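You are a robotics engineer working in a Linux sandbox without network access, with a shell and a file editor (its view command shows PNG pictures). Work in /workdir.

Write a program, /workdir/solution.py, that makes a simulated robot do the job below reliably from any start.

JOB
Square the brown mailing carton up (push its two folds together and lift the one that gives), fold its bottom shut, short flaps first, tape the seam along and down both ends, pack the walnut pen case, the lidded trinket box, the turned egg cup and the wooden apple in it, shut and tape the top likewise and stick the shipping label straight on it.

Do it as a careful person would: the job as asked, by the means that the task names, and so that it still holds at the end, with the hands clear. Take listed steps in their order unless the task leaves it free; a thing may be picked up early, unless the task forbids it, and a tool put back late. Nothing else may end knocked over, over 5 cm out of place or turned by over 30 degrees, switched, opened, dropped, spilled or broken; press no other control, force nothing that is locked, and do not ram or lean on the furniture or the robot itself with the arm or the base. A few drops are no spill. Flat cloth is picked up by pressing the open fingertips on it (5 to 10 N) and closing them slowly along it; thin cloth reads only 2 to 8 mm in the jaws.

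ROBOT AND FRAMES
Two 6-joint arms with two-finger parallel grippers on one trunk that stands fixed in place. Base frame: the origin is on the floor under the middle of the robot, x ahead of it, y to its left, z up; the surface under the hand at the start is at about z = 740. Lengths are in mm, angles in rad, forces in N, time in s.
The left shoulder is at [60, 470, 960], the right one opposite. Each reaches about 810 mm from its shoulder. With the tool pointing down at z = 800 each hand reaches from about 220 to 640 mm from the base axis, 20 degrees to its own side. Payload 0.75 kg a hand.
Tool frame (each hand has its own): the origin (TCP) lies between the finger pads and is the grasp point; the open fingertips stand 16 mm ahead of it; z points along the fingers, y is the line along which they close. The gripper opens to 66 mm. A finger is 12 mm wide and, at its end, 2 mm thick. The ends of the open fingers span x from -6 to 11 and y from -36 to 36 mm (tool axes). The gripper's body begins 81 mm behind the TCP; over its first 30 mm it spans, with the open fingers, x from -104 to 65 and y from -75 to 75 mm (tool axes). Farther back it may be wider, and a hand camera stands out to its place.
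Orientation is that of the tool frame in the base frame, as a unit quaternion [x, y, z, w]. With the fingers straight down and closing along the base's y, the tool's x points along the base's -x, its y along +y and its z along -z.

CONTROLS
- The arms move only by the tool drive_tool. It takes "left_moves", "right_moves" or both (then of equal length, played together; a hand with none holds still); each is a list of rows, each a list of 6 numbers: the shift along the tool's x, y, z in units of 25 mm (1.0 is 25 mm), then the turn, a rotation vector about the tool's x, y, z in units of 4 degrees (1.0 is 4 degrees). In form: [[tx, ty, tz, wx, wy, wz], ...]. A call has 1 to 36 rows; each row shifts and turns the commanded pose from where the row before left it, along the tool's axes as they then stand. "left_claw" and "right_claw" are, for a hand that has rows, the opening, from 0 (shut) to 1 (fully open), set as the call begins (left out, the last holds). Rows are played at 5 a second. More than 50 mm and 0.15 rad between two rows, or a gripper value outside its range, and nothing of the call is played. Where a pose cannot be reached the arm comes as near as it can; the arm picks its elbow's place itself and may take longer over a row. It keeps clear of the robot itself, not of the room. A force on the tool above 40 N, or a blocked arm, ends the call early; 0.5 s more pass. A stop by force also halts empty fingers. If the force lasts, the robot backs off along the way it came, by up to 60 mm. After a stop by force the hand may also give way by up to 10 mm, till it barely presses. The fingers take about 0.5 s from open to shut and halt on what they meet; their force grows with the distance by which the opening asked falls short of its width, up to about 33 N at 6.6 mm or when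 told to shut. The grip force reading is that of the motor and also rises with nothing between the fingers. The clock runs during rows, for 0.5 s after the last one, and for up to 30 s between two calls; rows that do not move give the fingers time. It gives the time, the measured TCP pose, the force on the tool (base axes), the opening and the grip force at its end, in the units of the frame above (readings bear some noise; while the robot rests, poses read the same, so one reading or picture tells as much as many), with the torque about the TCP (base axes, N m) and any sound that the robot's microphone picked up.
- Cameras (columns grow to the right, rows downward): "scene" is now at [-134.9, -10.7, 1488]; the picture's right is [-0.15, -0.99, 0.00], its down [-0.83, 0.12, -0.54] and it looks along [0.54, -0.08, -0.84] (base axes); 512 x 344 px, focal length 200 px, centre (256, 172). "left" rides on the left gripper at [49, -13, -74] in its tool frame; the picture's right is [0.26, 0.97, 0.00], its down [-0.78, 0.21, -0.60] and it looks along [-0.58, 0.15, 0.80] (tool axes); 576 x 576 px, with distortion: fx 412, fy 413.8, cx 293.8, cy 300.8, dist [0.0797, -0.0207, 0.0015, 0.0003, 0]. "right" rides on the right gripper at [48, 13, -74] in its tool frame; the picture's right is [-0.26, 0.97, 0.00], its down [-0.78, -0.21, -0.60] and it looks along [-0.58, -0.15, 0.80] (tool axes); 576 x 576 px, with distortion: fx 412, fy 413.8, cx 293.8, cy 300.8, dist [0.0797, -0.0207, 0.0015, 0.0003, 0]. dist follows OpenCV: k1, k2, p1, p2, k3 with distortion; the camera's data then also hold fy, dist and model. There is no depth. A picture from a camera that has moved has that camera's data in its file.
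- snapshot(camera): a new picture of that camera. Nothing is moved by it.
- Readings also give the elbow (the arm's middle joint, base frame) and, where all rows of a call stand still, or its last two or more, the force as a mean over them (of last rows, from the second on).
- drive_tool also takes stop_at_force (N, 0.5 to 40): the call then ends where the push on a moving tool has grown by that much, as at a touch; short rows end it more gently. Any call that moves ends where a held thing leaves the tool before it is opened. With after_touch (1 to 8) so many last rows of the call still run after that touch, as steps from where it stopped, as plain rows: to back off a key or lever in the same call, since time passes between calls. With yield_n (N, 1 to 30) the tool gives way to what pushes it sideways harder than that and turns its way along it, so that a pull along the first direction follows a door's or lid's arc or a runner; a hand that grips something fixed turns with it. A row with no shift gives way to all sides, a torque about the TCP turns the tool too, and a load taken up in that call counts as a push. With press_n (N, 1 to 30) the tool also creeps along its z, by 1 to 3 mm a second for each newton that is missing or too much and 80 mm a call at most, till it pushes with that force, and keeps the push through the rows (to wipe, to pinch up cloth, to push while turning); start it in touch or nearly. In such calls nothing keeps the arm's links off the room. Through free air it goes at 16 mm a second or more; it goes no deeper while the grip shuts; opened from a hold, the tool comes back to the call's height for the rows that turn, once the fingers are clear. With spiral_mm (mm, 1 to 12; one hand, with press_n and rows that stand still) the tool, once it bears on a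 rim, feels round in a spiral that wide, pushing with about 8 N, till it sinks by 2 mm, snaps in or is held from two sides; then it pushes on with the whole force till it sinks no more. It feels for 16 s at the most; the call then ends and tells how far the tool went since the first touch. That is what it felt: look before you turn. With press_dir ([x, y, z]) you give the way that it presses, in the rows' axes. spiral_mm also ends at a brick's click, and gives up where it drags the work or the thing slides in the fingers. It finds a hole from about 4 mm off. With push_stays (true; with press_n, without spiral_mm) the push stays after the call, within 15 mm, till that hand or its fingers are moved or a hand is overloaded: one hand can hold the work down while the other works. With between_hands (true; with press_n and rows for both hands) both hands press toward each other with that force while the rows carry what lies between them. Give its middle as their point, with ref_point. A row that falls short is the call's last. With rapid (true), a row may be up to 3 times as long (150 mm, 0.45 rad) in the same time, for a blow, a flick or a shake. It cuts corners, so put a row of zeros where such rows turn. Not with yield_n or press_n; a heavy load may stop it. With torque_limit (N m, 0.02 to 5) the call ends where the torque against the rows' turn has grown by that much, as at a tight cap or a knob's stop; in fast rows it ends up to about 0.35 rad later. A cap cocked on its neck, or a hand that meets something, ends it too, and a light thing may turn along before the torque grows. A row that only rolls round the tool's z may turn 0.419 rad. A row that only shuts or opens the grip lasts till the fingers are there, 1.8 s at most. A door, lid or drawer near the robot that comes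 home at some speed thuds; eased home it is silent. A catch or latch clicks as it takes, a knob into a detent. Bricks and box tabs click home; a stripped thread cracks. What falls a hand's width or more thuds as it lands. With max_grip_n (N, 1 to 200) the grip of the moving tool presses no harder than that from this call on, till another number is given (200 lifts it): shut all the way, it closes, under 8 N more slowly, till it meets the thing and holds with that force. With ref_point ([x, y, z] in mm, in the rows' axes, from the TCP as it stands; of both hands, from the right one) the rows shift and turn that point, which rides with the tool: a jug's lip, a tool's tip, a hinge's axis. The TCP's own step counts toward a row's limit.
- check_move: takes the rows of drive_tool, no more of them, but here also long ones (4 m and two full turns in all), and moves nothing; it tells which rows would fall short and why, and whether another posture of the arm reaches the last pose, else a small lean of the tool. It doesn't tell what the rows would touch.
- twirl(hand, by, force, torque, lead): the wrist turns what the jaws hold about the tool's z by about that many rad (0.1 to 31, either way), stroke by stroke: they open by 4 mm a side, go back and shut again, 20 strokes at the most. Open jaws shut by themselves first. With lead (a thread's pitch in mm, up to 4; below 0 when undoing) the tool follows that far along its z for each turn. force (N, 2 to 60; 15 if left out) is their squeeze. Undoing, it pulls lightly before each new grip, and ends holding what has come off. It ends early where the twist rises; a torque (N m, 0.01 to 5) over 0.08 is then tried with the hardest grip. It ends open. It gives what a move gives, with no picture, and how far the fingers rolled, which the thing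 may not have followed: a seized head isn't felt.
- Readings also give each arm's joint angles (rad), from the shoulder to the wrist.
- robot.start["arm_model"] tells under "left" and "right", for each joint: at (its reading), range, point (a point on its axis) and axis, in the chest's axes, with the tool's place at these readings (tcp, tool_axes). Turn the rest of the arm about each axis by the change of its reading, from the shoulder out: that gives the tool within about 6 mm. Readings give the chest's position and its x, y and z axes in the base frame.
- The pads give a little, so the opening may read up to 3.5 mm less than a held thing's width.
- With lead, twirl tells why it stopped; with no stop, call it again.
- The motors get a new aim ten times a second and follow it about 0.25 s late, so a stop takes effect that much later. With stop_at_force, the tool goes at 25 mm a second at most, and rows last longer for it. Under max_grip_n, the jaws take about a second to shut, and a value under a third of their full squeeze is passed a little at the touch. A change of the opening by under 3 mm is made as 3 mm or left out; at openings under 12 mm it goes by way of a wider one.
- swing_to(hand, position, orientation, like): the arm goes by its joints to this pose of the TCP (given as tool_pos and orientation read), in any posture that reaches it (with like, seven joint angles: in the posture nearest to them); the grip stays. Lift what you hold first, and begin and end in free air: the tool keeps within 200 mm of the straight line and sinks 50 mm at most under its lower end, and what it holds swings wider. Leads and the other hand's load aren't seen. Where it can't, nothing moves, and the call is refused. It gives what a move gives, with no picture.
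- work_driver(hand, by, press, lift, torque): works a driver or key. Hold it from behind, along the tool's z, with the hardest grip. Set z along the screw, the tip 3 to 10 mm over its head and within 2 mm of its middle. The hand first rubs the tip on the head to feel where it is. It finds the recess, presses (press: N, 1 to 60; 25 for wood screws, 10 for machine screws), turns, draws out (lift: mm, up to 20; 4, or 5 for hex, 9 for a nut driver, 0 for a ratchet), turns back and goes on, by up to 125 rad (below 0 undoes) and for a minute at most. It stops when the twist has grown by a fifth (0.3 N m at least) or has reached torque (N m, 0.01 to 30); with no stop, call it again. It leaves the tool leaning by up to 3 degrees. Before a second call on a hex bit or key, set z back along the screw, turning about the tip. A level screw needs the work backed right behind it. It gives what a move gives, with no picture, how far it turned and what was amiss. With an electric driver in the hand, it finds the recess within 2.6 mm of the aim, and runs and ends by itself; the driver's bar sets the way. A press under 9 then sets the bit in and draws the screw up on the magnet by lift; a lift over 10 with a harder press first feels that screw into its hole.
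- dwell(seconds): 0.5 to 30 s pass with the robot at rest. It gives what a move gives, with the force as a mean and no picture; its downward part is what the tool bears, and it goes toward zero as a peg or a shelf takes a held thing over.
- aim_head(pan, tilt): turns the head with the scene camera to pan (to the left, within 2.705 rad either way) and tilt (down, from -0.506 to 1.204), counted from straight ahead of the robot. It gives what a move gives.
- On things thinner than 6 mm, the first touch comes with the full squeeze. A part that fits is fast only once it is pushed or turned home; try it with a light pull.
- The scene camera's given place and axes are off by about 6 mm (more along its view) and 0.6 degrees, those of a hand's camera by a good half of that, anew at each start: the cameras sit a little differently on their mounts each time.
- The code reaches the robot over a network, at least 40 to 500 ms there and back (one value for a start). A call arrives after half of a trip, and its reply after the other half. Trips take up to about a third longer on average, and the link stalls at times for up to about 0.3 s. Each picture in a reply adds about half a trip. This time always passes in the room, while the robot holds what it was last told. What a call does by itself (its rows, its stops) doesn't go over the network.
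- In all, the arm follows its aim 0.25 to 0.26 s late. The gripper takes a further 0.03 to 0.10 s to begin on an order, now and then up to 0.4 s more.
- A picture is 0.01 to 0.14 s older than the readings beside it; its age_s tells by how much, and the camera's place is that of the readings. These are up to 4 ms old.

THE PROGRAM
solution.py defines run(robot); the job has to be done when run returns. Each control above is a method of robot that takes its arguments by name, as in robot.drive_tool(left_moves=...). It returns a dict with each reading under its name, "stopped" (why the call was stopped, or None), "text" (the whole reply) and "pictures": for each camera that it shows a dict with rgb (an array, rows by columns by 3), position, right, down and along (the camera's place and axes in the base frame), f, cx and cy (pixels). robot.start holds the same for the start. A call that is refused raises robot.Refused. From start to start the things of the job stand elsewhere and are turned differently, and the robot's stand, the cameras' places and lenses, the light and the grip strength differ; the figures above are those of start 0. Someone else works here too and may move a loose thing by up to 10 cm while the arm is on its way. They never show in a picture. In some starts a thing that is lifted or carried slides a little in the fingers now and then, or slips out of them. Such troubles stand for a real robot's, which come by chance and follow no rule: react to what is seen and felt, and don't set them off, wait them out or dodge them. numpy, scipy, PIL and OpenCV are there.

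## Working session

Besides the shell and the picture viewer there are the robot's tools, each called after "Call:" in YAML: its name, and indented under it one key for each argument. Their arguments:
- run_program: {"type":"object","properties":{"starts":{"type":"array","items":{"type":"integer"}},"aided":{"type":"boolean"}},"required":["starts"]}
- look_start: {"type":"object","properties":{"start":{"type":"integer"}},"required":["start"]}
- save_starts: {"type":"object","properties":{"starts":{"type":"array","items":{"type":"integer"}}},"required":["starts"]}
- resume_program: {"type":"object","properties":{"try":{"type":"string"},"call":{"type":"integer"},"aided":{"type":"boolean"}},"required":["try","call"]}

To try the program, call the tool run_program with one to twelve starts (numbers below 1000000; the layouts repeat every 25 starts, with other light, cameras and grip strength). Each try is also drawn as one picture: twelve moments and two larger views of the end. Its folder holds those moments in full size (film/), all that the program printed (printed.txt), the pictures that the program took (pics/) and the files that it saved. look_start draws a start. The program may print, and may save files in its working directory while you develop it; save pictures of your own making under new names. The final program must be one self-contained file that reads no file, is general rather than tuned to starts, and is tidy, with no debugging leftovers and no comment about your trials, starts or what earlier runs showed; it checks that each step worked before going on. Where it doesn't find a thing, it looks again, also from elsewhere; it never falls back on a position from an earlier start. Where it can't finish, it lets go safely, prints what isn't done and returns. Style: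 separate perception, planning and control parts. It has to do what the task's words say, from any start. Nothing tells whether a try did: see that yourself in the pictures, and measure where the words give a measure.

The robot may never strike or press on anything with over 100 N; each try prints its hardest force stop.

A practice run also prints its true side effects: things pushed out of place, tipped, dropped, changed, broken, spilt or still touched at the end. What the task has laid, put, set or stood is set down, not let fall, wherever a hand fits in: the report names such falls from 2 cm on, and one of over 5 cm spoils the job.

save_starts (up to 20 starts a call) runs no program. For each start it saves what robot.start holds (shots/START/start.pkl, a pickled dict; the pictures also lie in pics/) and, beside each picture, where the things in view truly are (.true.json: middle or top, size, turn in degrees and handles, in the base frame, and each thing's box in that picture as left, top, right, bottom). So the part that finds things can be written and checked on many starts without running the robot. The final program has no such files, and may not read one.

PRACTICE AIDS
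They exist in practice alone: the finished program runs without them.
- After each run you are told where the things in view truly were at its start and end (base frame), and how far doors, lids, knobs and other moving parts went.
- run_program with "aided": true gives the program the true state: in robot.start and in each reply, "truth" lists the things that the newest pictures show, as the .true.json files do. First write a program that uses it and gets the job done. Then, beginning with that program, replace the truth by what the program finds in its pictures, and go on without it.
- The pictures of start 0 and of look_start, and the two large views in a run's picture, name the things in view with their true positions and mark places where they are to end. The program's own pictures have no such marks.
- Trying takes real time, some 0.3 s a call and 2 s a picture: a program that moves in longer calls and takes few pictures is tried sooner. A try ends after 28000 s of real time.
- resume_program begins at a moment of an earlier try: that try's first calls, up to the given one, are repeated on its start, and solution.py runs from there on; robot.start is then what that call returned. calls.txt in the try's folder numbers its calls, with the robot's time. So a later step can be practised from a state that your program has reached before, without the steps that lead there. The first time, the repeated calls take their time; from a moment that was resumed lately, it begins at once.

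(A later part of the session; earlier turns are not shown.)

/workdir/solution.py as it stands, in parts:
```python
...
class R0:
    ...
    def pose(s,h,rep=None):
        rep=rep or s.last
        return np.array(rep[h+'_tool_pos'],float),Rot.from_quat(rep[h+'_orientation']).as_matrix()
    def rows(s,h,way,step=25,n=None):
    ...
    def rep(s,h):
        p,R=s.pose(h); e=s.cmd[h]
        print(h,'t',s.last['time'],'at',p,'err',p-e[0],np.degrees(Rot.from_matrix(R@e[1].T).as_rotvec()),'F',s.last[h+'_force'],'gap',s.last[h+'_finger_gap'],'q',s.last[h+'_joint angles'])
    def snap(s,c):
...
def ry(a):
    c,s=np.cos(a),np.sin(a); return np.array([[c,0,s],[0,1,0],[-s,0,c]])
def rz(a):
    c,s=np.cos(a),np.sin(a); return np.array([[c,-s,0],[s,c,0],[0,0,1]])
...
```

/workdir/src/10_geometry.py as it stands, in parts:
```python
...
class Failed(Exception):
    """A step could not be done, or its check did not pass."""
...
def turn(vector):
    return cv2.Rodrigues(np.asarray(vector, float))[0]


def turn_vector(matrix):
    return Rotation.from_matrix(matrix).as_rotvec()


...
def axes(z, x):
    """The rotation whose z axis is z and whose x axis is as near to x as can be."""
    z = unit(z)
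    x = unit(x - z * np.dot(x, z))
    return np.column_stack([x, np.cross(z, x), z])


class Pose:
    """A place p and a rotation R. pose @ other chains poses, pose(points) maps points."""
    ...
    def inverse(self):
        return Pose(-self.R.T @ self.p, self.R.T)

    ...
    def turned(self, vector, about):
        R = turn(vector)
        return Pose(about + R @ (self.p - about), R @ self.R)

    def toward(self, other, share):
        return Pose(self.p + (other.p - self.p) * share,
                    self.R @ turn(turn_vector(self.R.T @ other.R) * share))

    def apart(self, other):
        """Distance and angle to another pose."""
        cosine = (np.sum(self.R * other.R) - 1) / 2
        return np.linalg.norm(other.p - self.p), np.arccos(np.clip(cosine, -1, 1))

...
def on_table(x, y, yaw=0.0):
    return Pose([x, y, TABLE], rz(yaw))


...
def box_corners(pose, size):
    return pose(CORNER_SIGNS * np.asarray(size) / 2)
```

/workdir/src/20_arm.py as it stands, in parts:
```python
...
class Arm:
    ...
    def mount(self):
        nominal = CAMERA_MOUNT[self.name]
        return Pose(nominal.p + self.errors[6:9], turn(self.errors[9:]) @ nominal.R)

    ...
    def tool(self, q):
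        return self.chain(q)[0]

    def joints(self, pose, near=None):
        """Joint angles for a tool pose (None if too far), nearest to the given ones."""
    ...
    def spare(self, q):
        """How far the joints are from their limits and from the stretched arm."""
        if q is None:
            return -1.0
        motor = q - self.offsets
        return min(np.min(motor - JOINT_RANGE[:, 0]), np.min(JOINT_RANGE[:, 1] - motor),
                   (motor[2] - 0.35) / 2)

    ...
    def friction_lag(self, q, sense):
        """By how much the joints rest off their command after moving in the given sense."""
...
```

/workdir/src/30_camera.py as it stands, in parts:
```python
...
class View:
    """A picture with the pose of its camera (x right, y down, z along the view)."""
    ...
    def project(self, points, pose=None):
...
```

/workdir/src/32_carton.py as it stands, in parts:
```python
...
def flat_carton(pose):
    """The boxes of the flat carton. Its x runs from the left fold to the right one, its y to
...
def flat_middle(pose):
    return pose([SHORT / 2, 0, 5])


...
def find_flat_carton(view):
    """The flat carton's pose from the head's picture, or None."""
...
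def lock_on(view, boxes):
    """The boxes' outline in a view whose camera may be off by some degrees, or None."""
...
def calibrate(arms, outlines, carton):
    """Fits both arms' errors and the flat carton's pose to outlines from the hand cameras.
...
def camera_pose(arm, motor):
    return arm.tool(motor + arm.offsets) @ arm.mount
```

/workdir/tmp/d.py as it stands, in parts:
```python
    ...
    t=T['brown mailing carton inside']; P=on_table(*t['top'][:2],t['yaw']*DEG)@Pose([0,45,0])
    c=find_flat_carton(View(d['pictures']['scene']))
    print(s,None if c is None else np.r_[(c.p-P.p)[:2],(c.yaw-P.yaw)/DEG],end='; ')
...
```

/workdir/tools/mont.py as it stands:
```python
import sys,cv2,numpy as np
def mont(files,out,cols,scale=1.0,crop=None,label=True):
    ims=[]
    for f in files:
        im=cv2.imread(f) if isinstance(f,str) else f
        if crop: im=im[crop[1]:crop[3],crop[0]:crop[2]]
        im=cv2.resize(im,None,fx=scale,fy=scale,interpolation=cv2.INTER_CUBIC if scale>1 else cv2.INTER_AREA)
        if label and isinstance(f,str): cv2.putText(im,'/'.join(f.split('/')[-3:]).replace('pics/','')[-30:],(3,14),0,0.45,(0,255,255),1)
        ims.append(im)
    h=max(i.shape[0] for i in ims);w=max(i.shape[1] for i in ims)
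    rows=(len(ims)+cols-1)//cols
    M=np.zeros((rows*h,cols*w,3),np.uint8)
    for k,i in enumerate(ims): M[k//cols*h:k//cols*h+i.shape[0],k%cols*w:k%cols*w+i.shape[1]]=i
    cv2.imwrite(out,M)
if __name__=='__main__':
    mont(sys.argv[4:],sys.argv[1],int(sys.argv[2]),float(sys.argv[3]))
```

```bash
cd /workdir; cat > src/50_control.py <<'E'
# ======================================================================================
# Control
# ======================================================================================

ROW_TIME = 0.2


class Hand:
    """What one arm has been told, and what it has read."""

    def __init__(self, name):
        self.name, self.arm = name, Arm(name)
        self.motor = self.read = self.force = self.gap = None
        self.sent = None             # the commanded pose, as the robot counts it
        self.goal = None             # the joint angles wanted, as motor readings
        self.sense = np.zeros(6)     # the way each joint moved last
        self.trim = np.zeros(6)      # correction learnt at the present goal
        self.push = np.zeros(3)      # force that the tool is to exert
        self.load = None             # weight (N) of what it carries, and its place on the tool

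    @property
    def q(self):
        return self.goal + self.arm.offsets

    @property
    def aim(self):
        return self.arm.tool(self.q)

    @property
    def pose(self):
        return self.arm.tool(self.motor + self.arm.offsets)

    def restart(self):
        """Takes the measured pose for the commanded one, as the robot does after a stop."""
        self.sent, self.goal = self.read, self.motor.copy()
        self.sense, self.trim, self.push = np.zeros(6), np.zeros(6), np.zeros(3)

    def row(self, q, push=None):
        """The row that leads to true joint angles q, ahead of friction, push and load."""
        goal = q - self.arm.offsets
        step = goal - self.goal
        self.sense = np.clip(self.sense + step / (0.15 * DEG), -1, 1)
        self.trim *= np.exp(-np.abs(step) / (6 * DEG))
        self.goal, tool = goal, self.arm.tool(q)
        if push is not None:
            self.push = np.array(push, float)
        torques = self.arm.torques(q, self.push, tool.p)
        if self.load is not None:
            torques += self.arm.torques(q, Z * self.load[0], tool(self.load[1]))
        target = self.arm.tool(goal + self.trim - self.arm.friction_lag(q, self.sense)
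                               + torques / JOINT_STIFFNESS)
        distance, angle = self.sent.apart(target)
        target = self.sent.toward(target, min(1, 49 / max(distance, 1e-6), 0.147 / max(angle, 1e-6)))
        change, self.sent = self.sent.inverse() @ target, target
        return [*map(float, change.p / 25), *map(float, turn_vector(change.R) / (4 * DEG))]


class Body:
    """Moves the arms along true poses and takes pictures."""

    def __init__(self, robot):
        self.robot = robot
        self.hands = {name: Hand(name) for name in HANDS}
        self.left, self.right = self.hands["left"], self.hands["right"]
        self.take(robot.start)
        for hand in self.hands.values():
            hand.restart()

    def take(self, reply):
        self.reply = reply
        for name, hand in self.hands.items():
            hand.read = Pose(reply[f"{name}_tool_pos"],
                             Rotation.from_quat(reply[f"{name}_orientation"]).as_matrix())
            rough = np.delete(np.array(reply[f"{name}_joint angles"], float), 2)
            fine = hand.arm.joints(hand.read, rough)
            agree = fine is not None and np.max(np.abs(fine - rough)) < 0.008
            hand.motor = (fine + rough) / 2 if agree else rough
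            hand.force = np.array(reply[f"{name}_force"], float)
            hand.gap = reply[f"{name}_finger_gap"]

    def follow(self, paths, claws=None, pushes=None, **options):
        """Plays joint paths ({hand: one set of angles a row}) together. pushes gives, for a
        hand, the force to exert at each row. Returns why it stopped early, or None."""
        count = max(len(path) for path in paths.values())
        for first in range(0, count, 36):
            call = dict(options)
            for hand, path in paths.items():
                force = (pushes or {}).get(hand, [None])
                call[f"{hand.name}_moves"] = [
                    hand.row(path[min(k, len(path) - 1)], force[min(k, len(force) - 1)])
                    for k in range(first, min(first + 36, count))]
                if claws and hand in claws:
                    call[f"{hand.name}_claw"] = float(np.clip(claws[hand] / FULL_GAP, 0, 1))
            self.take(self.robot.drive_tool(**call))
            if self.reply["stopped"]:
                for hand in paths:
                    hand.restart()
                return self.reply["stopped"]
        return None

    def move(self, goals, speed=120.0, pushes=None, **options):
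        """Moves hands straight to poses ({hand: pose, or a list of poses}), together."""
        ways = {hand: [hand.aim] + (way if isinstance(way, list) else [way])
                for hand, way in goals.items()}
        paths = straight_paths({hand: (hand.arm, hand.q, way) for hand, way in ways.items()}, speed)
        ramps = {hand: np.linspace(hand.push, force, len(paths[hand]) + 1)[1:]
                 for hand, force in (pushes or {}).items()}
        return self.follow(paths, pushes=ramps, **options)

    def settle(self, *hands, within=1.2):
        """Corrects the command until the free-moving hands read where they should be."""
        for _ in range(4):
            off = [hand for hand in hands if np.any(np.array(hand.pose.apart(hand.aim))
                                                    > [within, 0.6 * within * DEG])]
            if not off:
                return
            for hand in off:
                miss = hand.goal - hand.motor
                clear = np.abs(miss) > 0.08 * DEG
                hand.sense = np.where(clear, np.sign(miss), hand.sense)
                hand.trim = np.clip(hand.trim + 0.8 * miss * clear, -3 * DEG, 3 * DEG)
            self.follow({hand: [hand.q] for hand in off})

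    def claw(self, hand, gap, rows=3, **options):
        return self.follow({hand: [hand.q] * rows}, claws={hand: gap}, **options)

    def look(self, hand):
        picture = self.robot.snapshot(camera=hand.name)["pictures"][hand.name]
        view = View(picture, hand.name, hand.motor.copy())
        view.pose = camera_pose(hand.arm, hand.motor)
        return view

    def overview(self):
        return View(self.robot.snapshot(camera="scene")["pictures"]["scene"])

    def aim_head(self, pan, tilt):
        self.take(self.robot.aim_head(pan=pan, tilt=tilt))


E
cat > src/40_paths.py <<'E'
# ======================================================================================
# Planning: paths
# ======================================================================================


def pointing(direction, x_toward=None, roll=0.0):
    """A tool orientation with the fingers along direction."""
    return axes(direction, -X if x_toward is None else np.asarray(x_toward, float)) @ rz(roll)


def straight_paths(ways, speed):
    """Joint paths, one step a row, for {key: (arm, joints now, poses from the present one on)}.
    All ways have equally many poses and pass them together."""
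    paths = {key: [q] for key, (_, q, _) in ways.items()}
    legs = len(next(iter(ways.values()))[2]) - 1
    step, spin = speed * ROW_TIME, min(speed / 1000, 0.12)
    lengths = [max(max(np.array(way[k].apart(way[k + 1])) / [step, spin]) for _, _, way in ways.values())
               for k in range(legs)]
    marks = np.r_[0, np.cumsum(lengths) + 1e-6 * np.arange(1, legs + 1)]
    for mark in np.linspace(0, marks[-1], int(np.ceil(marks[-1])) + 1)[1:]:
        k = min(np.searchsorted(marks, mark) - 1, legs - 1)
        for key, (arm, _, way) in ways.items():
            pose = way[k].toward(way[k + 1], (mark - marks[k]) / (marks[k + 1] - marks[k]))
            q = arm.joints(pose, paths[key][-1])
            if q is None or arm.spare(q) < -0.04 or np.max(np.abs(q - paths[key][-1])) > 0.9:
                raise Failed(f"the {arm.name} arm can't pass {np.round(pose.p)}")
            paths[key].append(q)
    return {key: path[1:] for key, path in paths.items()}


def joint_path(arm, corners, speed=170.0):
    """A path through sets of joint angles, one step a row, easing in and out."""
    fine = np.concatenate([np.linspace(a, b, 24, endpoint=False) for a, b in zip(corners, corners[1:])]
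                          + [corners[-1:]])
    poses = [arm.tool(q) for q in fine]
    steps = [max(*(np.array(a.apart(b)) / [speed * ROW_TIME, min(speed / 1400, 0.125)]), change / 0.14)
             for a, b, change in zip(poses, poses[1:], np.abs(np.diff(fine, axis=0)).max(axis=1))]
    marks = np.r_[0, np.cumsum(steps)]
    count = int(np.ceil(marks[-1])) + 2
    pace = np.cumsum(np.minimum(1, np.minimum(np.arange(count) + 1, count - np.arange(count)) / 2.5))
    return list(np.column_stack([np.interp(pace / pace[-1] * marks[-1], marks, joint)
                                 for joint in fine.T]))


def looking(arm, eye, target, up):
    """The tool pose that puts the hand's camera at eye, with target in the picture's middle."""
    camera = axes(np.asarray(target, float) - eye, np.cross(np.asarray(target, float) - eye, up))
    return Pose(eye, camera) @ arm.mount.inverse()


def calibration_postures(arm, middle, count=8):
    """Postures that show the flat carton from many sides and tell most about the arm's errors."""
    rng, probe = np.random.default_rng(0), Arm(arm.name)
    marks = middle + np.array([[x, y, 0] for x in (-110, 110) for y in (-150, 150)])
    options = []
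    for _ in range(6000):
        eye = middle + rng.uniform([-250, -400, 230], [150, 400, 450])
        up = rz(rng.uniform(0, 2 * np.pi))[:, 0]
        pose = looking(arm, eye, middle, up).turned(np.zeros(3), eye)
        pose = pose.turned(8 * DEG * pose.R[:, 1], eye)
        q = arm.joints(pose)
        if (arm.spare(q) > 0.12 and q[4] > 0.35 and abs(q[3]) < 1.5 and abs(q[5]) < 2.4
                and 930 < pose.p[2] and 250 < pose.p[0] < 600 and pose.R[2, 2] < -0.2
                and 340 < np.linalg.norm(eye - middle) < 540):
            def seen(errors):
                probe.errors = errors
                local = camera_pose(probe, q).inverse()(marks)
                return (local[:, :2] / local[:, 2:]).ravel() * 412

            J = np.column_stack([seen(0.01 * e) - seen(0 * e) for e in np.diag(ERROR_SPREAD)]) * 100
            options.append((q, J.T @ J))
            if len(options) == 80:
                break
    chosen, information = [], np.eye(12)
    while options and len(chosen) < count:
        best = int(np.argmax([np.linalg.slogdet(information + gain)[1] for _, gain in options]))
        q, gain = options.pop(best)
        chosen.append(q)
        information += gain
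    return chosen


def in_turn(start, postures):
    """The postures in an order that keeps the moves between them short."""
    left, ordered = list(postures), [start]
    while left:
        ordered.append(left.pop(int(np.argmin([np.abs(q - ordered[-1]).max() for q in left]))))
    return ordered[1:]


E
cat > ex/dev.py <<'E'
import pickle, os, sys, json, time
np.set_printoptions(precision=1, suppress=True, linewidth=200)
PARK={'left':np.array([0.15,-0.15,1.6,0,1.6,0]),'right':np.array([0.0,-0.15,1.6,0,1.6,0])}
class Tap:
    """counts calls, keeps the newest truth"""
    def __init__(s,robot,n0=0):
        s.r=robot; s.start=robot.start; s.Refused=robot.Refused; s.n=n0; s.T={}; s.note(robot.start)
    def note(s,rep):
        for t in rep.get('truth') or []: s.T[t['name'].replace('brown mailing carton','c').strip()]=dict(t,n=s.n)
    def __getattr__(s,k):
        if k.startswith('__'): raise AttributeError(k)
        def f(**a):
            rep=getattr(s.r,k)(**a); s.n+=1; s.note(rep)
            if rep.get('stopped'): print(s.n,'STOP',rep['stopped'])
            for l in rep.get('text','').split('\n'):
                if 'sound' in l or 'heard' in l: print(s.n,l)
            return rep
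        return f
def save(name,b,**k):
    r=b.robot; b.robot=None; pickle.dump((r.n,b,k),open(f'ck_{name}.pkl','wb')); b.robot=r; print('checkpoint',name,'call',r.n)
def load(robot,path):
    n,b,k=pickle.load(open('/workdir/runs/'+path,'rb')); b.robot=Tap(robot,n); return b,k
def swing(b,h,q,speed=170): return b.follow({h:joint_path(h.arm,[h.q,np.array(q,float)],speed)})
def goto(b,h,pose,speed=170,flip=False):
    q=h.arm.joints(pose,flip if flip is not False else h.q)
    if h.arm.spare(q)<0: raise Failed('unreachable %s %s'%(pose.p,q))
    return swing(b,h,q,speed)
def show(b,h,tag=''):
    d=h.pose.p-h.aim.p
    print(b.robot.n,tag,h.name[0],h.pose.p,'err',d,turn_vector(h.pose.R@h.aim.R.T)/DEG,'F',h.force,'gap',h.gap)
def angles(b):
    T=b.robot.T; n=b.robot.n
    return ' '.join('%s=%.0f'%(''.join(w[0] for w in k.split()[1:]),t['now']) for k,t in sorted(T.items()) if 'now' in t and k[:2]=='c ' and t['n']==n)
def snap(b,cam='scene',tag=''):
    v=b.overview() if cam=='scene' else b.look(b.hands[cam])
    T=b.robot.T; n=b.robot.n
    print(n,'snap',cam,tag,angles(b),*[(k,T[k].get('centre',T[k].get('top')),T[k].get('yaw'),T[k].get('tilt')) for k in('c','red tape gun') if k in T and T[k]['n']==n])
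    if cam!='scene': pickle.dump((v.pose.p,v.pose.R,b.hands[cam].pose.p,b.hands[cam].pose.R,list(T.values())),open('pics/%03d_%s.pose'%(n,cam),'wb'))
    return v
def begin(robot):
    b=Body(Tap(robot))
    b.follow({h:joint_path(h.arm,[h.q,PARK[h.name]]) for h in b.hands.values()})
    b.aim_head(-0.25,0.9); c=find_flat_carton(b.overview()); O=[]
    for h in b.hands.values():
        for q in in_turn(h.q,calibration_postures(h.arm,flat_middle(c))):
            swing(b,h,q); o=lock_on(b.look(h),flat_carton(c))
            if o: O.append(o)
        swing(b,h,PARK[h.name])
    c,m=calibrate({n:h.arm for n,h in b.hands.items()},O,c)
    print('carton',c.p,c.yaw/DEG,'miss',np.round(m,2).tolist())
    for h in b.hands.values(): print(h.name,h.arm.errors[:6]/DEG,h.arm.errors[6:9])
    return b,c
E
cat > tools/build.sh <<'E'
#!/bin/sh
# tools/build.sh [experiment]  -> solution.py
cd /workdir
if [ -n "$1" ]; then cat src/*.py ex/dev.py "$@" > solution.py; else cat src/*.py > solution.py; fi
python3 -m py_compile solution.py
E
chmod +x tools/build.sh
cat > ex/e4.py <<'E'
def run(robot):
    b,c=begin(robot); save('cal',b,c=c); L,R=b.left,b.right
    DOWN=pointing(-Z)
    for p in ([440,-520,900],[500,-500,880],[380,-540,870]):
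        goto(b,R,Pose(p,ry(30*DEG)@DOWN)); show(b,R); b.settle(R); show(b,R); snap(b,'right')
    goto(b,R,Pose([400,-150,950],DOWN))
    goto(b,L,looking(L.arm,np.array([400,200,1050.]),[400,-150,1030],-Z)); snap(b,'left')
    goto(b,R,Pose([400,-150,950],rz(90*DEG)@DOWN)); snap(b,'left')
    goto(b,R,Pose([400,-150,950],rz(-90*DEG)@DOWN)); snap(b,'left')
    swing(b,R,PARK['right'])
    for e in ([300,200,900.],[330,150,1100.]):
        goto(b,L,looking(L.arm,np.array(e),[180,-200,800],-Z)); snap(b,'left')
E
tools/build.sh ex/e4.py
cat > tools/mock.py <<'E'
"""kinematic stand-in: catches refused rows and python errors. usage: mock.py [ckpt]"""
import sys,pickle,numpy as np
sys.argv.append('')
exec(open('/workdir/solution.py').read())
import os; os.makedirs('/workdir/tmp/mock/pics',exist_ok=True); os.chdir('/workdir/tmp/mock')
class Mock:
    class Refused(Exception): pass
    def __init__(s):
        s.start=pickle.load(open('/workdir/shots/4/start.pkl','rb')); s.A={h:Arm(h) for h in HANDS}; s.t=0; s.gap={h:66. for h in HANDS}; s.low=1e9
        s.q={h:np.delete(s.start[h+'_joint angles'],2) for h in HANDS}; s.P={h:s.A[h].tool(s.q[h]) for h in HANDS}
    def sync(s,b):
        for n,h in b.hands.items(): s.P[n]=h.sent; s.q[n]=h.motor
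    def rep(s):
        r=dict(s.start,stopped=None,text='',time=s.t,truth=[])
        for h in HANDS:
            r[h+'_tool_pos']=s.P[h].p; r[h+'_orientation']=Rotation.from_matrix(s.P[h].R).as_quat(); r[h+'_joint angles']=np.insert(s.q[h],2,0); r[h+'_finger_gap']=s.gap[h]
        return r
    def drive_tool(s,**a):
        n=set()
        for h in HANDS:
            if h+'_moves' not in a: continue
            assert 1<=len(a[h+'_moves'])<=36; n.add(len(a[h+'_moves']))
            if h+'_claw' in a: s.gap[h]=max(a[h+'_claw']*66,3)
            for r in a[h+'_moves']:
                r=np.array(r); assert np.linalg.norm(r[:3])<=2 and np.linalg.norm(r[3:])*4*DEG<=.15
                s.P[h]=s.P[h]@Pose(r[:3]*25,turn(r[3:]*4*DEG)); q=s.A[h].joints(s.P[h],s.q[h])
                if s.A[h].spare(q)<-0.05: print('MOCK limit',h,s.P[h].p,q)
                if q is not None: s.q[h]=q
        assert len(n)==1; s.t+=.2*n.pop()+.5
        return s.rep()
    def snapshot(s,camera): return dict(pictures=s.start['pictures'],text='',stopped=None)
    def aim_head(s,**k): return s.rep()
    def dwell(s,**k): return s.rep()
_load=load
def load(robot,path):
    b,k=_load(robot,path); robot.sync(b); return b,k
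def begin(robot):
    b=Body(Tap(robot)); b.follow({h:joint_path(h.arm,[h.q,PARK[h.name]]) for h in b.hands.values()}); c=on_table(405,-150,-90*DEG)
    if sys.argv[1]=='cal':
      for h in b.hands.values():
        for q in in_turn(h.q,calibration_postures(h.arm,flat_middle(c))):
            P=joint_path(h.arm,[h.q,q]); print(h.name,q,h.arm.tool(q).p,min(h.arm.tool(x).p[2] for x in P),max(h.arm.tool(x).p[0] for x in P)); swing(b,h,q)
        swing(b,h,PARK[h.name])
    return b,c
if sys.argv[1]!='v': show=lambda *a,**k:None
_snap=snap
snap=lambda b,cam='scene',tag='': b.overview()
m=Mock(); run(m); print('mock ok, time',m.t)
E
python3 tools/mock.py cal
```

```text
left [0.8 0.9 1.  1.1 1.4 0.3] [354.3 -51.3 931.7] 931.7173240146466 432.8256405912597
left [ 0.6  0.3  1.9  1.2  1.3 -0.5] [286.   99.2 945.5] 933.5176141028514 353.63834259673865
left [ 1.   0.6  1.4 -0.7  0.4 -1.4] [447.7 -30.1 940.6] 856.9150669487925 449.0463363070844
left [ 1.5  0.9  0.9 -1.3  1.3 -1.3] [ 296.9 -126.7  977.4] 934.5124510805379 441.8311187418546
left [ 1.4  1.   0.6 -0.9  1.6 -0.7] [294.  -73.1 949.1] 949.063142667271 302.7420042936406
left [ 1.5  0.2  2.1 -1.4  1.1  0.1] [263.4  91.9 945.8] 945.8447414978507 296.71458064152466
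left [1.2 0.9 0.6 0.3 0.8 1.9] [ 290.4 -204.4  982.1] 906.9096790459321 290.41061235672674
left [0.7 1.  0.7 1.3 0.9 1.8] [ 477.7 -113.8  972.7] 964.148299893754 477.73973229308785
right [ 0.2  0.7  1.   0.   2.1 -1.2] [ 467.1 -382.6  932.4] 932.3920802346395 467.1127213614219
right [ 0.3  0.4  1.4 -0.1  1.5 -1.7] [ 474.8 -378.2  949.3] 932.8654198460852 474.80731972665046
right [ 1.3  0.1  2.1 -1.2  1.4 -1.1] [ 310.8 -200.5  998.5] 947.3036529912298 468.7467581015057
right [ 1.3  0.2  2.  -0.9  1.7 -0.5] [ 276.5 -236.2  982.4] 982.3673583334576 309.40166514548855
right [ 1.4  0.5  1.5 -1.1  1.3 -2.4] [314.2 -30.4 969.1] 968.8699299832326 314.15809814836604
right [ 0.  -0.2  2.6  1.3  1.2 -0.1] [ 276.2 -291.5  953.8] 881.8225550428832 335.8606256406066
right [0.4 0.5 1.2 0.6 1.5 1.7] [ 459.8 -153.7  993.5] 957.2667194336508 459.813977714328
right [-0.4  0.4  1.9  1.3  1.2  1.7] [ 509.6 -445.2  940.2] 940.2281323596073 514.1956888812657
checkpoint cal call 20
mock ok, time 116.40000000000003
```

Call:
run_program:
  starts: [4]
  aided: true

```text
start 4: the program crashed; ended at 94 s after 38 calls; force stops 0; side effects: none; picture: runs/009_start4/film.png
truly, at the start (base frame, mm): brown mailing carton middle [405.0, -150.0, 742.0], turned -90.0 degrees; walnut pen case middle [667.0, -227.0, 753.0], turned -71.0 degrees; brown mailing carton inside top [360.0, -150.0, 813.0], turned -90.0 degrees; lidded trinket box middle [514.0, 12.0, 761.0], turned -66.0 degrees; turned egg cup middle [420.0, 12.0, 761.0], turned 89.0 degrees; wooden apple middle [360.0, 170.0, 760.0], turned -154.0 degrees; shipping label middle [598.0, 80.0, 815.0], turned -90.0 degrees; brown mailing carton front bottom flap middle [319.0, -150.0, 742.0], turned to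 0.0 degrees (shut 90.0, open 0.0); brown mailing carton back bottom flap middle [319.0, -290.0, 751.0], turned to 0.0 degrees (shut 90.0, open 0.0); brown mailing carton back wall middle [405.0, -290.0, 751.0], turned to 178.0 degrees (shut 90.0, open 0.0); brown mailing carton left bottom flap middle [323.0, -115.0, 748.0], turned to 0.0 degrees (shut 90.0, open 0.0); brown mailing carton left wall middle [405.0, -115.0, 748.0], turned to 2.0 degrees (shut 90.0, open 0.0); brown mailing carton front top flap middle [491.0, -150.0, 742.0], turned to 0.0 degrees (shut 90.0, open 0.0); brown mailing carton back top flap middle [491.0, -290.0, 751.0], turned to 0.0 degrees (shut 90.0, open 0.0); brown mailing carton left top flap middle [487.0, -115.0, 748.0], turned to 0.0 degrees (shut 90.0, open 0.0); red tape gun middle [434.0, -526.0, 769.0], turned 10.0 degrees
truly, at the end (base frame, mm): brown mailing carton middle [405.0, -150.0, 742.0], turned -90.0 degrees; walnut pen case middle [667.0, -227.0, 753.0], turned -71.0 degrees; brown mailing carton inside top [360.0, -150.0, 813.0], turned -90.0 degrees; lidded trinket box middle [514.0, 12.0, 761.0], turned -66.0 degrees; turned egg cup middle [420.0, 12.0, 761.0], turned 89.0 degrees; wooden apple middle [360.0, 170.0, 760.0], turned -154.0 degrees; shipping label middle [598.0, 80.0, 815.0], turned -90.0 degrees; red tape gun middle [434.0, -526.0, 769.0], turned 10.0 degrees; brown mailing carton right wall middle [405.0, -325.0, 744.0], turned to 2.0 degrees (shut 90.0, open 0.0); brown mailing carton back wall middle [405.0, -290.0, 751.0], turned to 178.0 degrees (shut 90.0, open 0.0); brown mailing carton right top flap middle [487.0, -325.0, 744.0], turned to -0.0 degrees (shut 90.0, open 0.0); brown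 mailing carton back bottom flap middle [319.0, -290.0, 751.0], turned to 0.0 degrees (shut 90.0, open 0.0); brown mailing carton back top flap middle [491.0, -290.0, 751.0], turned to 0.0 degrees (shut 90.0, open 0.0); three-armed yoke middle [615.0, 399.0, 751.0], turned 180.0 degrees
truly, parts that move: brown mailing carton front bottom flap turns from 90 (shut) to 0 (open) degrees: 0 at the start, 0 to 0 on the way, 0 at the end; brown mailing carton back bottom flap turns from 90 (shut) to 0 (open) degrees: 0 at the start, 0 to 0 on the way, 0 at the end; brown mailing carton back wall turns from 90 (shut) to 0 (open) degrees: 178 at the start, 178 to 178 on the way, 178 at the end; brown mailing carton left bottom flap turns from 90 (shut) to 0 (open) degrees: 0 at the start, 0 to 0 on the way, 0 at the end; brown mailing carton left wall turns from 90 (shut) to 0 (open) degrees: 2 at the start, 2 to 2 on the way, 2 at the end; brown mailing carton front top flap turns from 90 (shut) to 0 (open) degrees: 0 at the start, 0 to 0 on the way, 0 at the end; brown mailing carton back top flap turns from 90 (shut) to 0 (open) degrees: 0 at the start, 0 to 0 on the way, 0 at the end; brown mailing carton left top flap turns from 90 (shut) to 0 (open) degrees: 0 at the start, 0 to 0 on the way, 0 at the end
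carton [ 412.1 -147.7  740. ] -89.17746325699471 miss [0.45, 0.28, 1.15, 0.61, 0.56, 0.27, 0.17, 0.51, 0.74, 0.68, 0.36, 0.31, 0.25, 0.26, 0.39, 0.32]
left [-0.7 -0.1  0.1  0.4  0.1  2.8] [ 1.7  1.  -7.2]
right [ 0.9  0.5 -0.7 -1.  -2.3 -0.8] [-1.2 -1.3  3.1]
Traceback (most recent call last):
  File "solution.py", line 756, in run
    b,c=begin(robot); save('cal',b,c=c); L,R=b.left,b.right
                      ~~~~^^^^^^^^^^^^^
  File "solution.py", line 722, in save
    r=b.robot; b.robot=None; pickle.dump((r.n,b,k),open(f'ck_{name}.pkl','wb')); b.robot=r; print('checkpoint',name,'call',r.n)
                             ~~~~~~~~~~~^^^^^^^^^^^^^^^^^^^^^^^^^^^^^^^^^^^^^^^
_pickle.PicklingError: Can't pickle <class '<run_path>.Body'>: import of module '<run_path>' failed
```

```bash
cd /workdir; R=$(ls -d runs/*|tail -1); cut -c1-200 $R/printed.txt; python3 tools/mont.py tmp/m.png 3 0.8 $(ls $R/pics/*_left.png | tail -5)  $(ls $R/pics/*_right.png | tail -3|head -1)
```

```text
carton [ 412.1 -147.7  740. ] -89.17746325699471 miss [0.45, 0.28, 1.15, 0.61, 0.56, 0.27, 0.17, 0.51, 0.74, 0.68, 0.36, 0.31, 0.25, 0.26, 0.39, 0.32]
left [-0.7 -0.1  0.1  0.4  0.1  2.8] [ 1.7  1.  -7.2]
right [ 0.9  0.5 -0.7 -1.  -2.3 -0.8] [-1.2 -1.3  3.1]
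Traceback (most recent call last):
  File "solution.py", line 756, in run
    b,c=begin(robot); save('cal',b,c=c); L,R=b.left,b.right
                      ~~~~^^^^^^^^^^^^^
  File "solution.py", line 722, in save
    r=b.robot; b.robot=None; pickle.dump((r.n,b,k),open(f'ck_{name}.pkl','wb')); b.robot=r; print('checkpoint',name,'call',r.n)
                             ~~~~~~~~~~~^^^^^^^^^^^^^^^^^^^^^^^^^^^^^^^^^^^^^^^
_pickle.PicklingError: Can't pickle <class '<run_path>.Body'>: import of module '<run_path>' failed
```

View /workdir/tmp/m.png

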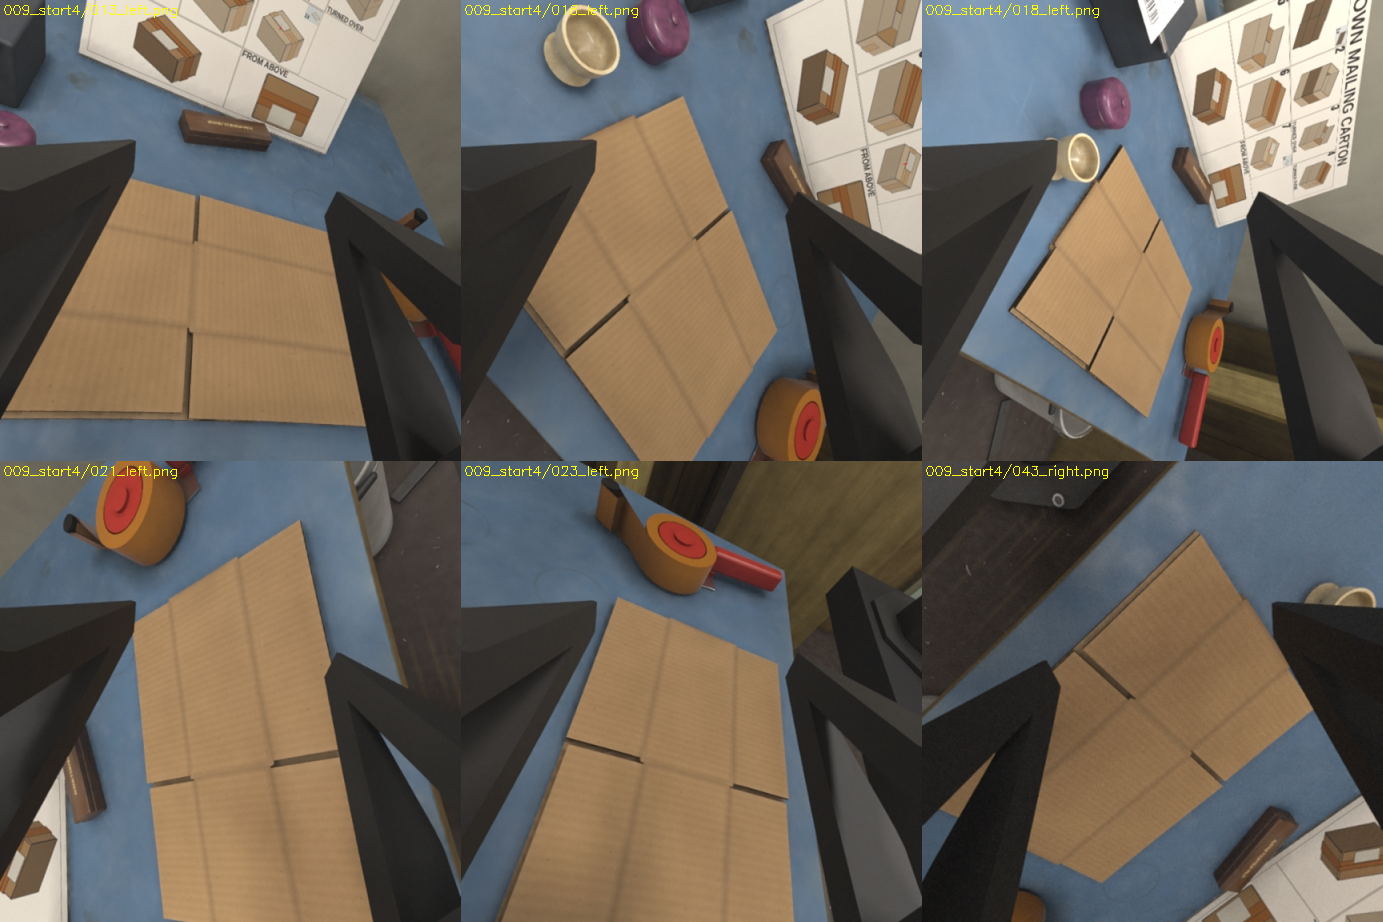

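```bash
cd /workdir; python3 - <<'E'
s=open('ex/dev.py').read()
a=s.index('def save('); b=s.index('def swing(')
s=s[:a]+'''class _P(pickle.Pickler):
    def persistent_id(s,o): return o.__name__ if isinstance(o,type) and globals().get(o.__name__) is o else None
class _U(pickle.Unpickler):
    def persistent_load(s,n): return globals()[n]
def dump(o,path):
    with open(path,'wb') as f: _P(f).dump(o)
def undump(path): return _U(open(path,'rb')).load()
def save(name,b,**k):
    r=b.robot; b.robot=None; dump((r.n,b,k),f'ck_{name}.pkl'); b.robot=r; print('checkpoint',name,'call',r.n)
def load(robot,path):
    n,b,k=undump('/workdir/runs/'+path); b.robot=Tap(robot,n); return b,k
'''+s[b:]
s=s.replace("swing(b,h,q); o=lock_on(b.look(h),flat_carton(c))","swing(b,h,q); v=b.look(h); V.append((h.name,v.motor,b.robot.n)); o=lock_on(v,flat_carton(c))").replace("O=[]\n","O=[]; V=[]\n").replace("    c,m=calibrate(","    dump((V,c,b.robot.T),'calviews.pkl'); c,m=calibrate(")
open('ex/dev.py','w').write(s)
E
cat > tools/off.py <<'E'
import glob,pickle,json,time,sys
for f in sorted(glob.glob('/workdir/src/*.py')): exec(open(f).read())
exec(open('/workdir/ex/dev.py').read())
sys.path.append('/workdir/tools'); from mont import mont
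def picture(f):
    d=json.load(open(f[:-4]+'.json')); d['rgb']=cv2.imread(f)[...,::-1].copy(); return d
def posed(f):
    v=View(picture(f)); p,R,tp,tR,T=pickle.load(open(f[:-4]+'.pose','rb')); v.pose=Pose(p,R); v.tool=Pose(tp,tR); v.T={t['name']:t for t in T}; return v
E
cat > tmp/d.py <<'E'
exec(open('tools/off.py').read())
np.set_printoptions(precision=2)
F=sorted(glob.glob('runs/009_start4/pics/*.png'))[3:]; c=find_flat_carton(View(picture(F[0]))); print(c.p); O=[]; arms={h:Arm(h) for h in HANDS}
for f in F[1:]:
    h='left' if 'left' in f else 'right'; v=View(picture(f),h); a=arms[h]; v.motor=a.joints(v.pose@a.mount.inverse()); O.append(lock_on(v,flat_carton(c)))
for k in range(3):
    c,m=calibrate(arms,O,c); print(c.p,c.yaw/DEG,np.round(m,2))
    for a in arms.values(): print(a.errors[:6]/DEG,a.errors[6:9],a.errors[9:]/DEG)
for h in HANDS:
    a2={h:Arm(h) for h in HANDS}; c2,m=calibrate(a2,[o for o in O if o.view.hand==h],c); print(h,c2.p,c2.yaw/DEG,np.round(m,2)); a=a2[h]; print(a.errors[:6]/DEG,a.errors[6:9],a.errors[9:]/DEG)
E
python3 tmp/d.py
```

```text
[ 416.97 -146.7   740.  ]
[ 412.68 -147.88  740.  ] -89.31549724258709 [0.33 0.25 0.37 0.3  0.29 0.29 0.19 0.28 0.25 0.38 0.41 0.31 0.18 0.28 0.5  0.3 ]
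[-0.77  0.36 -0.39  0.3   0.16  2.75] [  3.78  -0.23 -11.06] [ 0.26  0.18 -0.02]
[ 0.86  0.57 -0.77 -1.   -2.31 -0.71] [-1.23 -1.17  2.87] [0.07 0.1  0.  ]
[ 412.68 -147.88  740.  ] -89.31529512746431 [0.33 0.25 0.37 0.3  0.29 0.29 0.19 0.28 0.25 0.38 0.41 0.31 0.18 0.28 0.5  0.3 ]
[-0.77  0.36 -0.39  0.3   0.16  2.75] [  3.78  -0.23 -11.06] [ 0.26  0.18 -0.02]
[ 0.86  0.57 -0.77 -1.   -2.31 -0.71] [-1.23 -1.17  2.87] [0.07 0.1  0.  ]
[ 412.68 -147.88  740.  ] -89.31529507398845 [0.33 0.25 0.37 0.3  0.29 0.29 0.19 0.28 0.25 0.38 0.41 0.31 0.18 0.28 0.5  0.3 ]
[-0.77  0.36 -0.39  0.3   0.16  2.75] [  3.78  -0.23 -11.06] [ 0.26  0.18 -0.02]
[ 0.86  0.57 -0.77 -1.   -2.31 -0.71] [-1.23 -1.17  2.87] [0.07 0.1  0.  ]
left [ 405.71 -151.59  740.  ] -89.98473980053976 [0.3  0.25 0.38 0.31 0.29 0.28 0.19 0.27]
[-0.13  0.36 -0.38  0.3   0.17  2.74] [  3.88  -0.25 -11.16] [ 0.24  0.17 -0.02]
right [ 416.95 -152.72  740.  ] -90.05229296299386 [0.26 0.37 0.4  0.33 0.18 0.31 0.51 0.27]
[ 0.08  0.57 -0.77 -1.   -2.31 -0.74] [-1.19 -1.18  2.86] [ 0.09  0.1  -0.  ]
```

```bash
cd /workdir; cat > tmp/d.py <<'E'
exec(open('tools/off.py').read())
np.set_printoptions(precision=2)
ims=[]
for f,h,e in [('runs/009_start4/pics/021_left.png','left',[3.8,-.2,-11.1]),('runs/009_start4/pics/043_right.png','right',[-1.2,-1.2,2.9]),('shots/2/pics/000_left.png','left',[5.3,-2.6,-3.1]),('shots/19/pics/000_right.png','right',[-3.3,-6,5.2])]:
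    v=View(picture(f)); a=Arm(h); a.errors[6:9]=e; v.pose=a.mount
    im=(255*(v.rgb[...,::-1]/255.)**.55).astype(np.uint8)
    im=cv2.resize(im,None,fx=3,fy=3,interpolation=cv2.INTER_CUBIC)
    for s in(-1,1):
        P=[[x,s*y,16] for x in(-6,0,6,11) for y in(33,36)]
        for u in v.project(P): cv2.circle(im,tuple(np.round(u*3+1).astype(int)),2,(0,0,255),-1)
        u=(v.project([0,s*33,16])*3).astype(int); ims.append(im[u[1]-130:u[1]+170,u[0]-150:u[0]+150])
mont(ims,'tmp/m.png',4)
E
python3 tmp/d.py; tools/build.sh ex/e4.py; python3 tools/mock.py
```

```text
checkpoint cal call 1
mock ok, time 43.1
```

View /workdir/tmp/m.png

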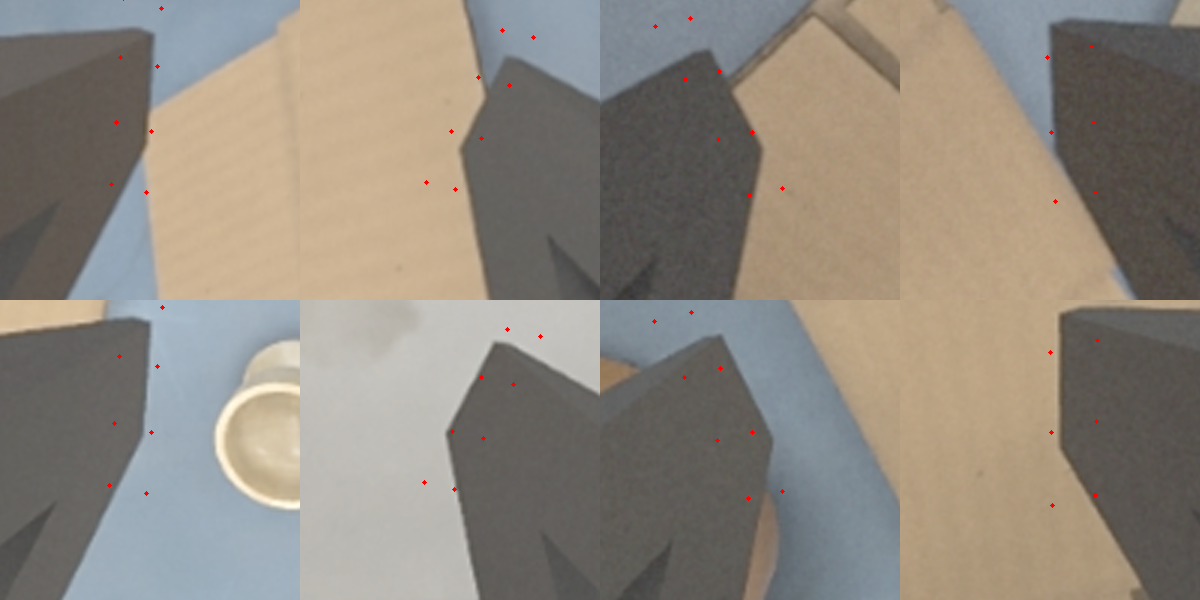

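Call:
run_program:
  starts: [4]
  aided: true

```text
start 4: the program ran to its end; ended at 140 s after 65 calls; force stops 0; side effects: none; picture: runs/010_start4/film.png
truly, at the start (base frame, mm): brown mailing carton middle [405.0, -150.0, 742.0], turned -90.0 degrees; walnut pen case middle [667.0, -227.0, 753.0], turned -71.0 degrees; brown mailing carton inside top [360.0, -150.0, 813.0], turned -90.0 degrees; lidded trinket box middle [514.0, 12.0, 761.0], turned -66.0 degrees; turned egg cup middle [420.0, 12.0, 761.0], turned 89.0 degrees; wooden apple middle [360.0, 170.0, 760.0], turned -154.0 degrees; shipping label middle [598.0, 80.0, 815.0], turned -90.0 degrees; brown mailing carton front bottom flap middle [319.0, -150.0, 742.0], turned to 0.0 degrees (shut 90.0, open 0.0); brown mailing carton back bottom flap middle [319.0, -290.0, 751.0], turned to 0.0 degrees (shut 90.0, open 0.0); brown mailing carton back wall middle [405.0, -290.0, 751.0], turned to 178.0 degrees (shut 90.0, open 0.0); brown mailing carton left bottom flap middle [323.0, -115.0, 748.0], turned to 0.0 degrees (shut 90.0, open 0.0); brown mailing carton left wall middle [405.0, -115.0, 748.0], turned to 2.0 degrees (shut 90.0, open 0.0); brown mailing carton front top flap middle [491.0, -150.0, 742.0], turned to 0.0 degrees (shut 90.0, open 0.0); brown mailing carton back top flap middle [491.0, -290.0, 751.0], turned to 0.0 degrees (shut 90.0, open 0.0); brown mailing carton left top flap middle [487.0, -115.0, 748.0], turned to 0.0 degrees (shut 90.0, open 0.0); red tape gun middle [434.0, -526.0, 769.0], turned 10.0 degrees
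truly, at the end (base frame, mm): brown mailing carton middle [405.0, -150.0, 742.0], turned -90.0 degrees; walnut pen case middle [667.0, -227.0, 753.0], turned -71.0 degrees; brown mailing carton inside top [360.0, -150.0, 813.0], turned -90.0 degrees; lidded trinket box middle [514.0, 12.0, 761.0], turned -66.0 degrees; turned egg cup middle [420.0, 12.0, 761.0], turned 89.0 degrees; wooden apple middle [360.0, 170.0, 760.0], turned -154.0 degrees; shipping label middle [598.0, 80.0, 815.0], turned -90.0 degrees; red tape gun middle [434.0, -526.0, 769.0], turned 10.0 degrees; brown mailing carton left bottom flap middle [323.0, -115.0, 748.0], turned to 0.0 degrees (shut 90.0, open 0.0); brown mailing carton left wall middle [405.0, -115.0, 748.0], turned to 2.0 degrees (shut 90.0, open 0.0); brown mailing carton front bottom flap middle [319.0, -150.0, 742.0], turned to 0.0 degrees (shut 90.0, open 0.0); brown mailing carton right wall middle [405.0, -325.0, 744.0], turned to 2.0 degrees (shut 90.0, open 0.0); brown mailing carton left top flap middle [487.0, -115.0, 748.0], turned to 0.0 degrees (shut 90.0, open 0.0); brown mailing carton back wall middle [405.0, -290.0, 751.0], turned to 178.0 degrees (shut 90.0, open 0.0); brown mailing carton back bottom flap middle [319.0, -290.0, 751.0], turned to 0.0 degrees (shut 90.0, open 0.0); brown mailing carton right top flap middle [487.0, -325.0, 744.0], turned to -0.0 degrees (shut 90.0, open 0.0)
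truly, parts that move: brown mailing carton front bottom flap turns from 90 (shut) to 0 (open) degrees: 0 at the start, 0 to 0 on the way, 0 at the end; brown mailing carton back bottom flap turns from 90 (shut) to 0 (open) degrees: 0 at the start, 0 to 0 on the way, 0 at the end; brown mailing carton back wall turns from 90 (shut) to 0 (open) degrees: 178 at the start, 178 to 178 on the way, 178 at the end; brown mailing carton left bottom flap turns from 90 (shut) to 0 (open) degrees: 0 at the start, 0 to 0 on the way, 0 at the end; brown mailing carton left wall turns from 90 (shut) to 0 (open) degrees: 2 at the start, 2 to 2 on the way, 2 at the end; brown mailing carton front top flap turns from 90 (shut) to 0 (open) degrees: 0 at the start, 0 to 0 on the way, 0 at the end; brown mailing carton back top flap turns from 90 (shut) to 0 (open) degrees: 0 at the start, 0 to 0 on the way, 0 at the end; brown mailing carton left top flap turns from 90 (shut) to 0 (open) degrees: 0 at the start, 0 to 0 on the way, 0 at the end
carton [ 410.7 -146.7  740. ] -89.33965554478792 miss [0.82, 0.21, 1.01, 0.54, 0.67, 0.42, 0.75, 0.63, 0.58, 1.22, 0.44, 0.26, 0.41, 0.42, 0.36, 0.35]
left [-0.7  0.2 -0.2  0.4  0.2  2.9] [ 2.8  0.1 -8.8]
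right [ 1.   0.4 -0.5 -0.9 -2.3 -0.5] [-1.6 -1.1  3. ]
checkpoint cal call 38
39  r [ 440.5 -518.6  897.4] err [ 0.5  1.4 -2.6] [ 0.6 -0.2  0.3] F [-4.1  0.8  0.4] gap 66.1
43  r [ 439.6 -520.1  898.2] err [-0.4 -0.1 -1.8] [0.1 0.  0.3] F [-0.1 -1.   0.4] gap 66.1
44 snap right  bbf=0 btf=0 bw=178 fbf=0 ftf=0 rbf=-0 rw=2 ('c', [405.0, -150.0, 742.0], -90.0, 0) ('red tape gun', [434.0, -526.0, 769.0], 10.0, 0)
45  r [ 500.2 -498.7  877.9] err [ 0.2  1.3 -2.1] [0.4 0.1 0.1] F [-5.6 -0.2  0.1] gap 66.1
49  r [ 501.4 -501.   879.9] err [ 1.4 -1.  -0.1] [ 0.2 -0.2 -0.1] F [-2.9  0.4  0.1] gap 66.1
50 snap right  bbf=0 btf=0 bw=178 fbf=0 ftf=0 ltf=0 rtf=-0 rw=2 ('c', [405.0, -150.0, 742.0], -90.0, 0) ('red tape gun', [434.0, -526.0, 769.0], 10.0, 0)
51  r [ 380.  -538.9  868.9] err [-0.   1.1 -1.1] [ 0.1 -0.3 -0. ] F [ 3.7 -0.5 -1.9] gap 66.1
52  r [ 380.6 -539.5  870. ] err [0.6 0.5 0. ] [ 0.2 -0.2  0. ] F [-2.3  0.3  0.4] gap 66.1
53 snap right  bbf=0 btf=0 bw=178 fbf=0 ftf=0 lbf=0 lw=2 ('c', [405.0, -150.0, 742.0], -90.0, 0) ('red tape gun', [434.0, -526.0, 769.0], 10.0, 0)
56 snap left  bbf=0 btf=0 bw=178 fbf=0 lbf=0 ltf=0 lw=2 ('red tape gun', [434.0, -526.0, 769.0], 10.0, 0)
58 snap left  bbf=0 btf=0 bw=178 fbf=0 ftf=0 lbf=0 ltf=0 lw=2 ('red tape gun', [434.0, -526.0, 769.0], 10.0, 0)
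60 snap left  bbf=0 btf=0 bw=178 fbf=0 ftf=0 lbf=0 ltf=0 lw=2 ('red tape gun', [434.0, -526.0, 769.0], 10.0, 0)
63 snap left  bbf=0 btf=0 bw=178 fbf=0 lbf=0 ltf=0 lw=2 ('c', [405.0, -150.0, 742.0], -90.0, 0) ('red tape gun', [434.0, -526.0, 769.0], 10.0, 0)
65 snap left  bbf=0 btf=0 bw=178 fbf=0 ftf=0 lbf=0 ltf=0 lw=2 ('c', [405.0, -150.0, 742.0], -90.0, 0) ('red tape gun', [434.0, -526.0, 769.0], 10.0, 0)
```

```bash
cd /workdir; cat > tmp/d.py <<'E'
exec(open('tools/off.py').read())
ims=[]
for n in (56,58,60,63,65):
    v=posed(f'runs/010_start4/pics/{n:03d}_left.png'); im=(255*(v.rgb[...,::-1]/255.)**.55).astype(np.uint8).copy()
    if n<=60:
        T=Pose([400,-150,950],rz({56:0,58:90,60:-90}[n]*DEG)@pointing(-Z))
        B=box_corners(T@Pose([(-104+65)/2,0,-96]),[169,150,30]); U=v.project(B).astype(int)
        for i,j in BOX_EDGES: cv2.line(im,tuple(U[i]),tuple(U[j]),(0,0,255),1)
        for a,c in((X,(0,0,255)),(Y,(0,255,0))): cv2.line(im,tuple(v.project(T.p).astype(int)),tuple(v.project(T(a*30)).astype(int)),c,1)
    ims.append(im)
mont(ims,'tmp/m.png',3,0.9)
E
python3 tmp/d.py
```

```text
Traceback (most recent call last):
  File "/workdir/tmp/d.py", line 4, in <module>
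    v=posed(f'runs/010_start4/pics/{n:03d}_left.png'); im=(255*(v.rgb[...,::-1]/255.)**.55).astype(np.uint8).copy()
  File "<string>", line 8, in posed
  File "<string>", line 6, in picture
FileNotFoundError: [Errno 2] No such file or directory: 'runs/010_start4/pics/056_left.json'
```

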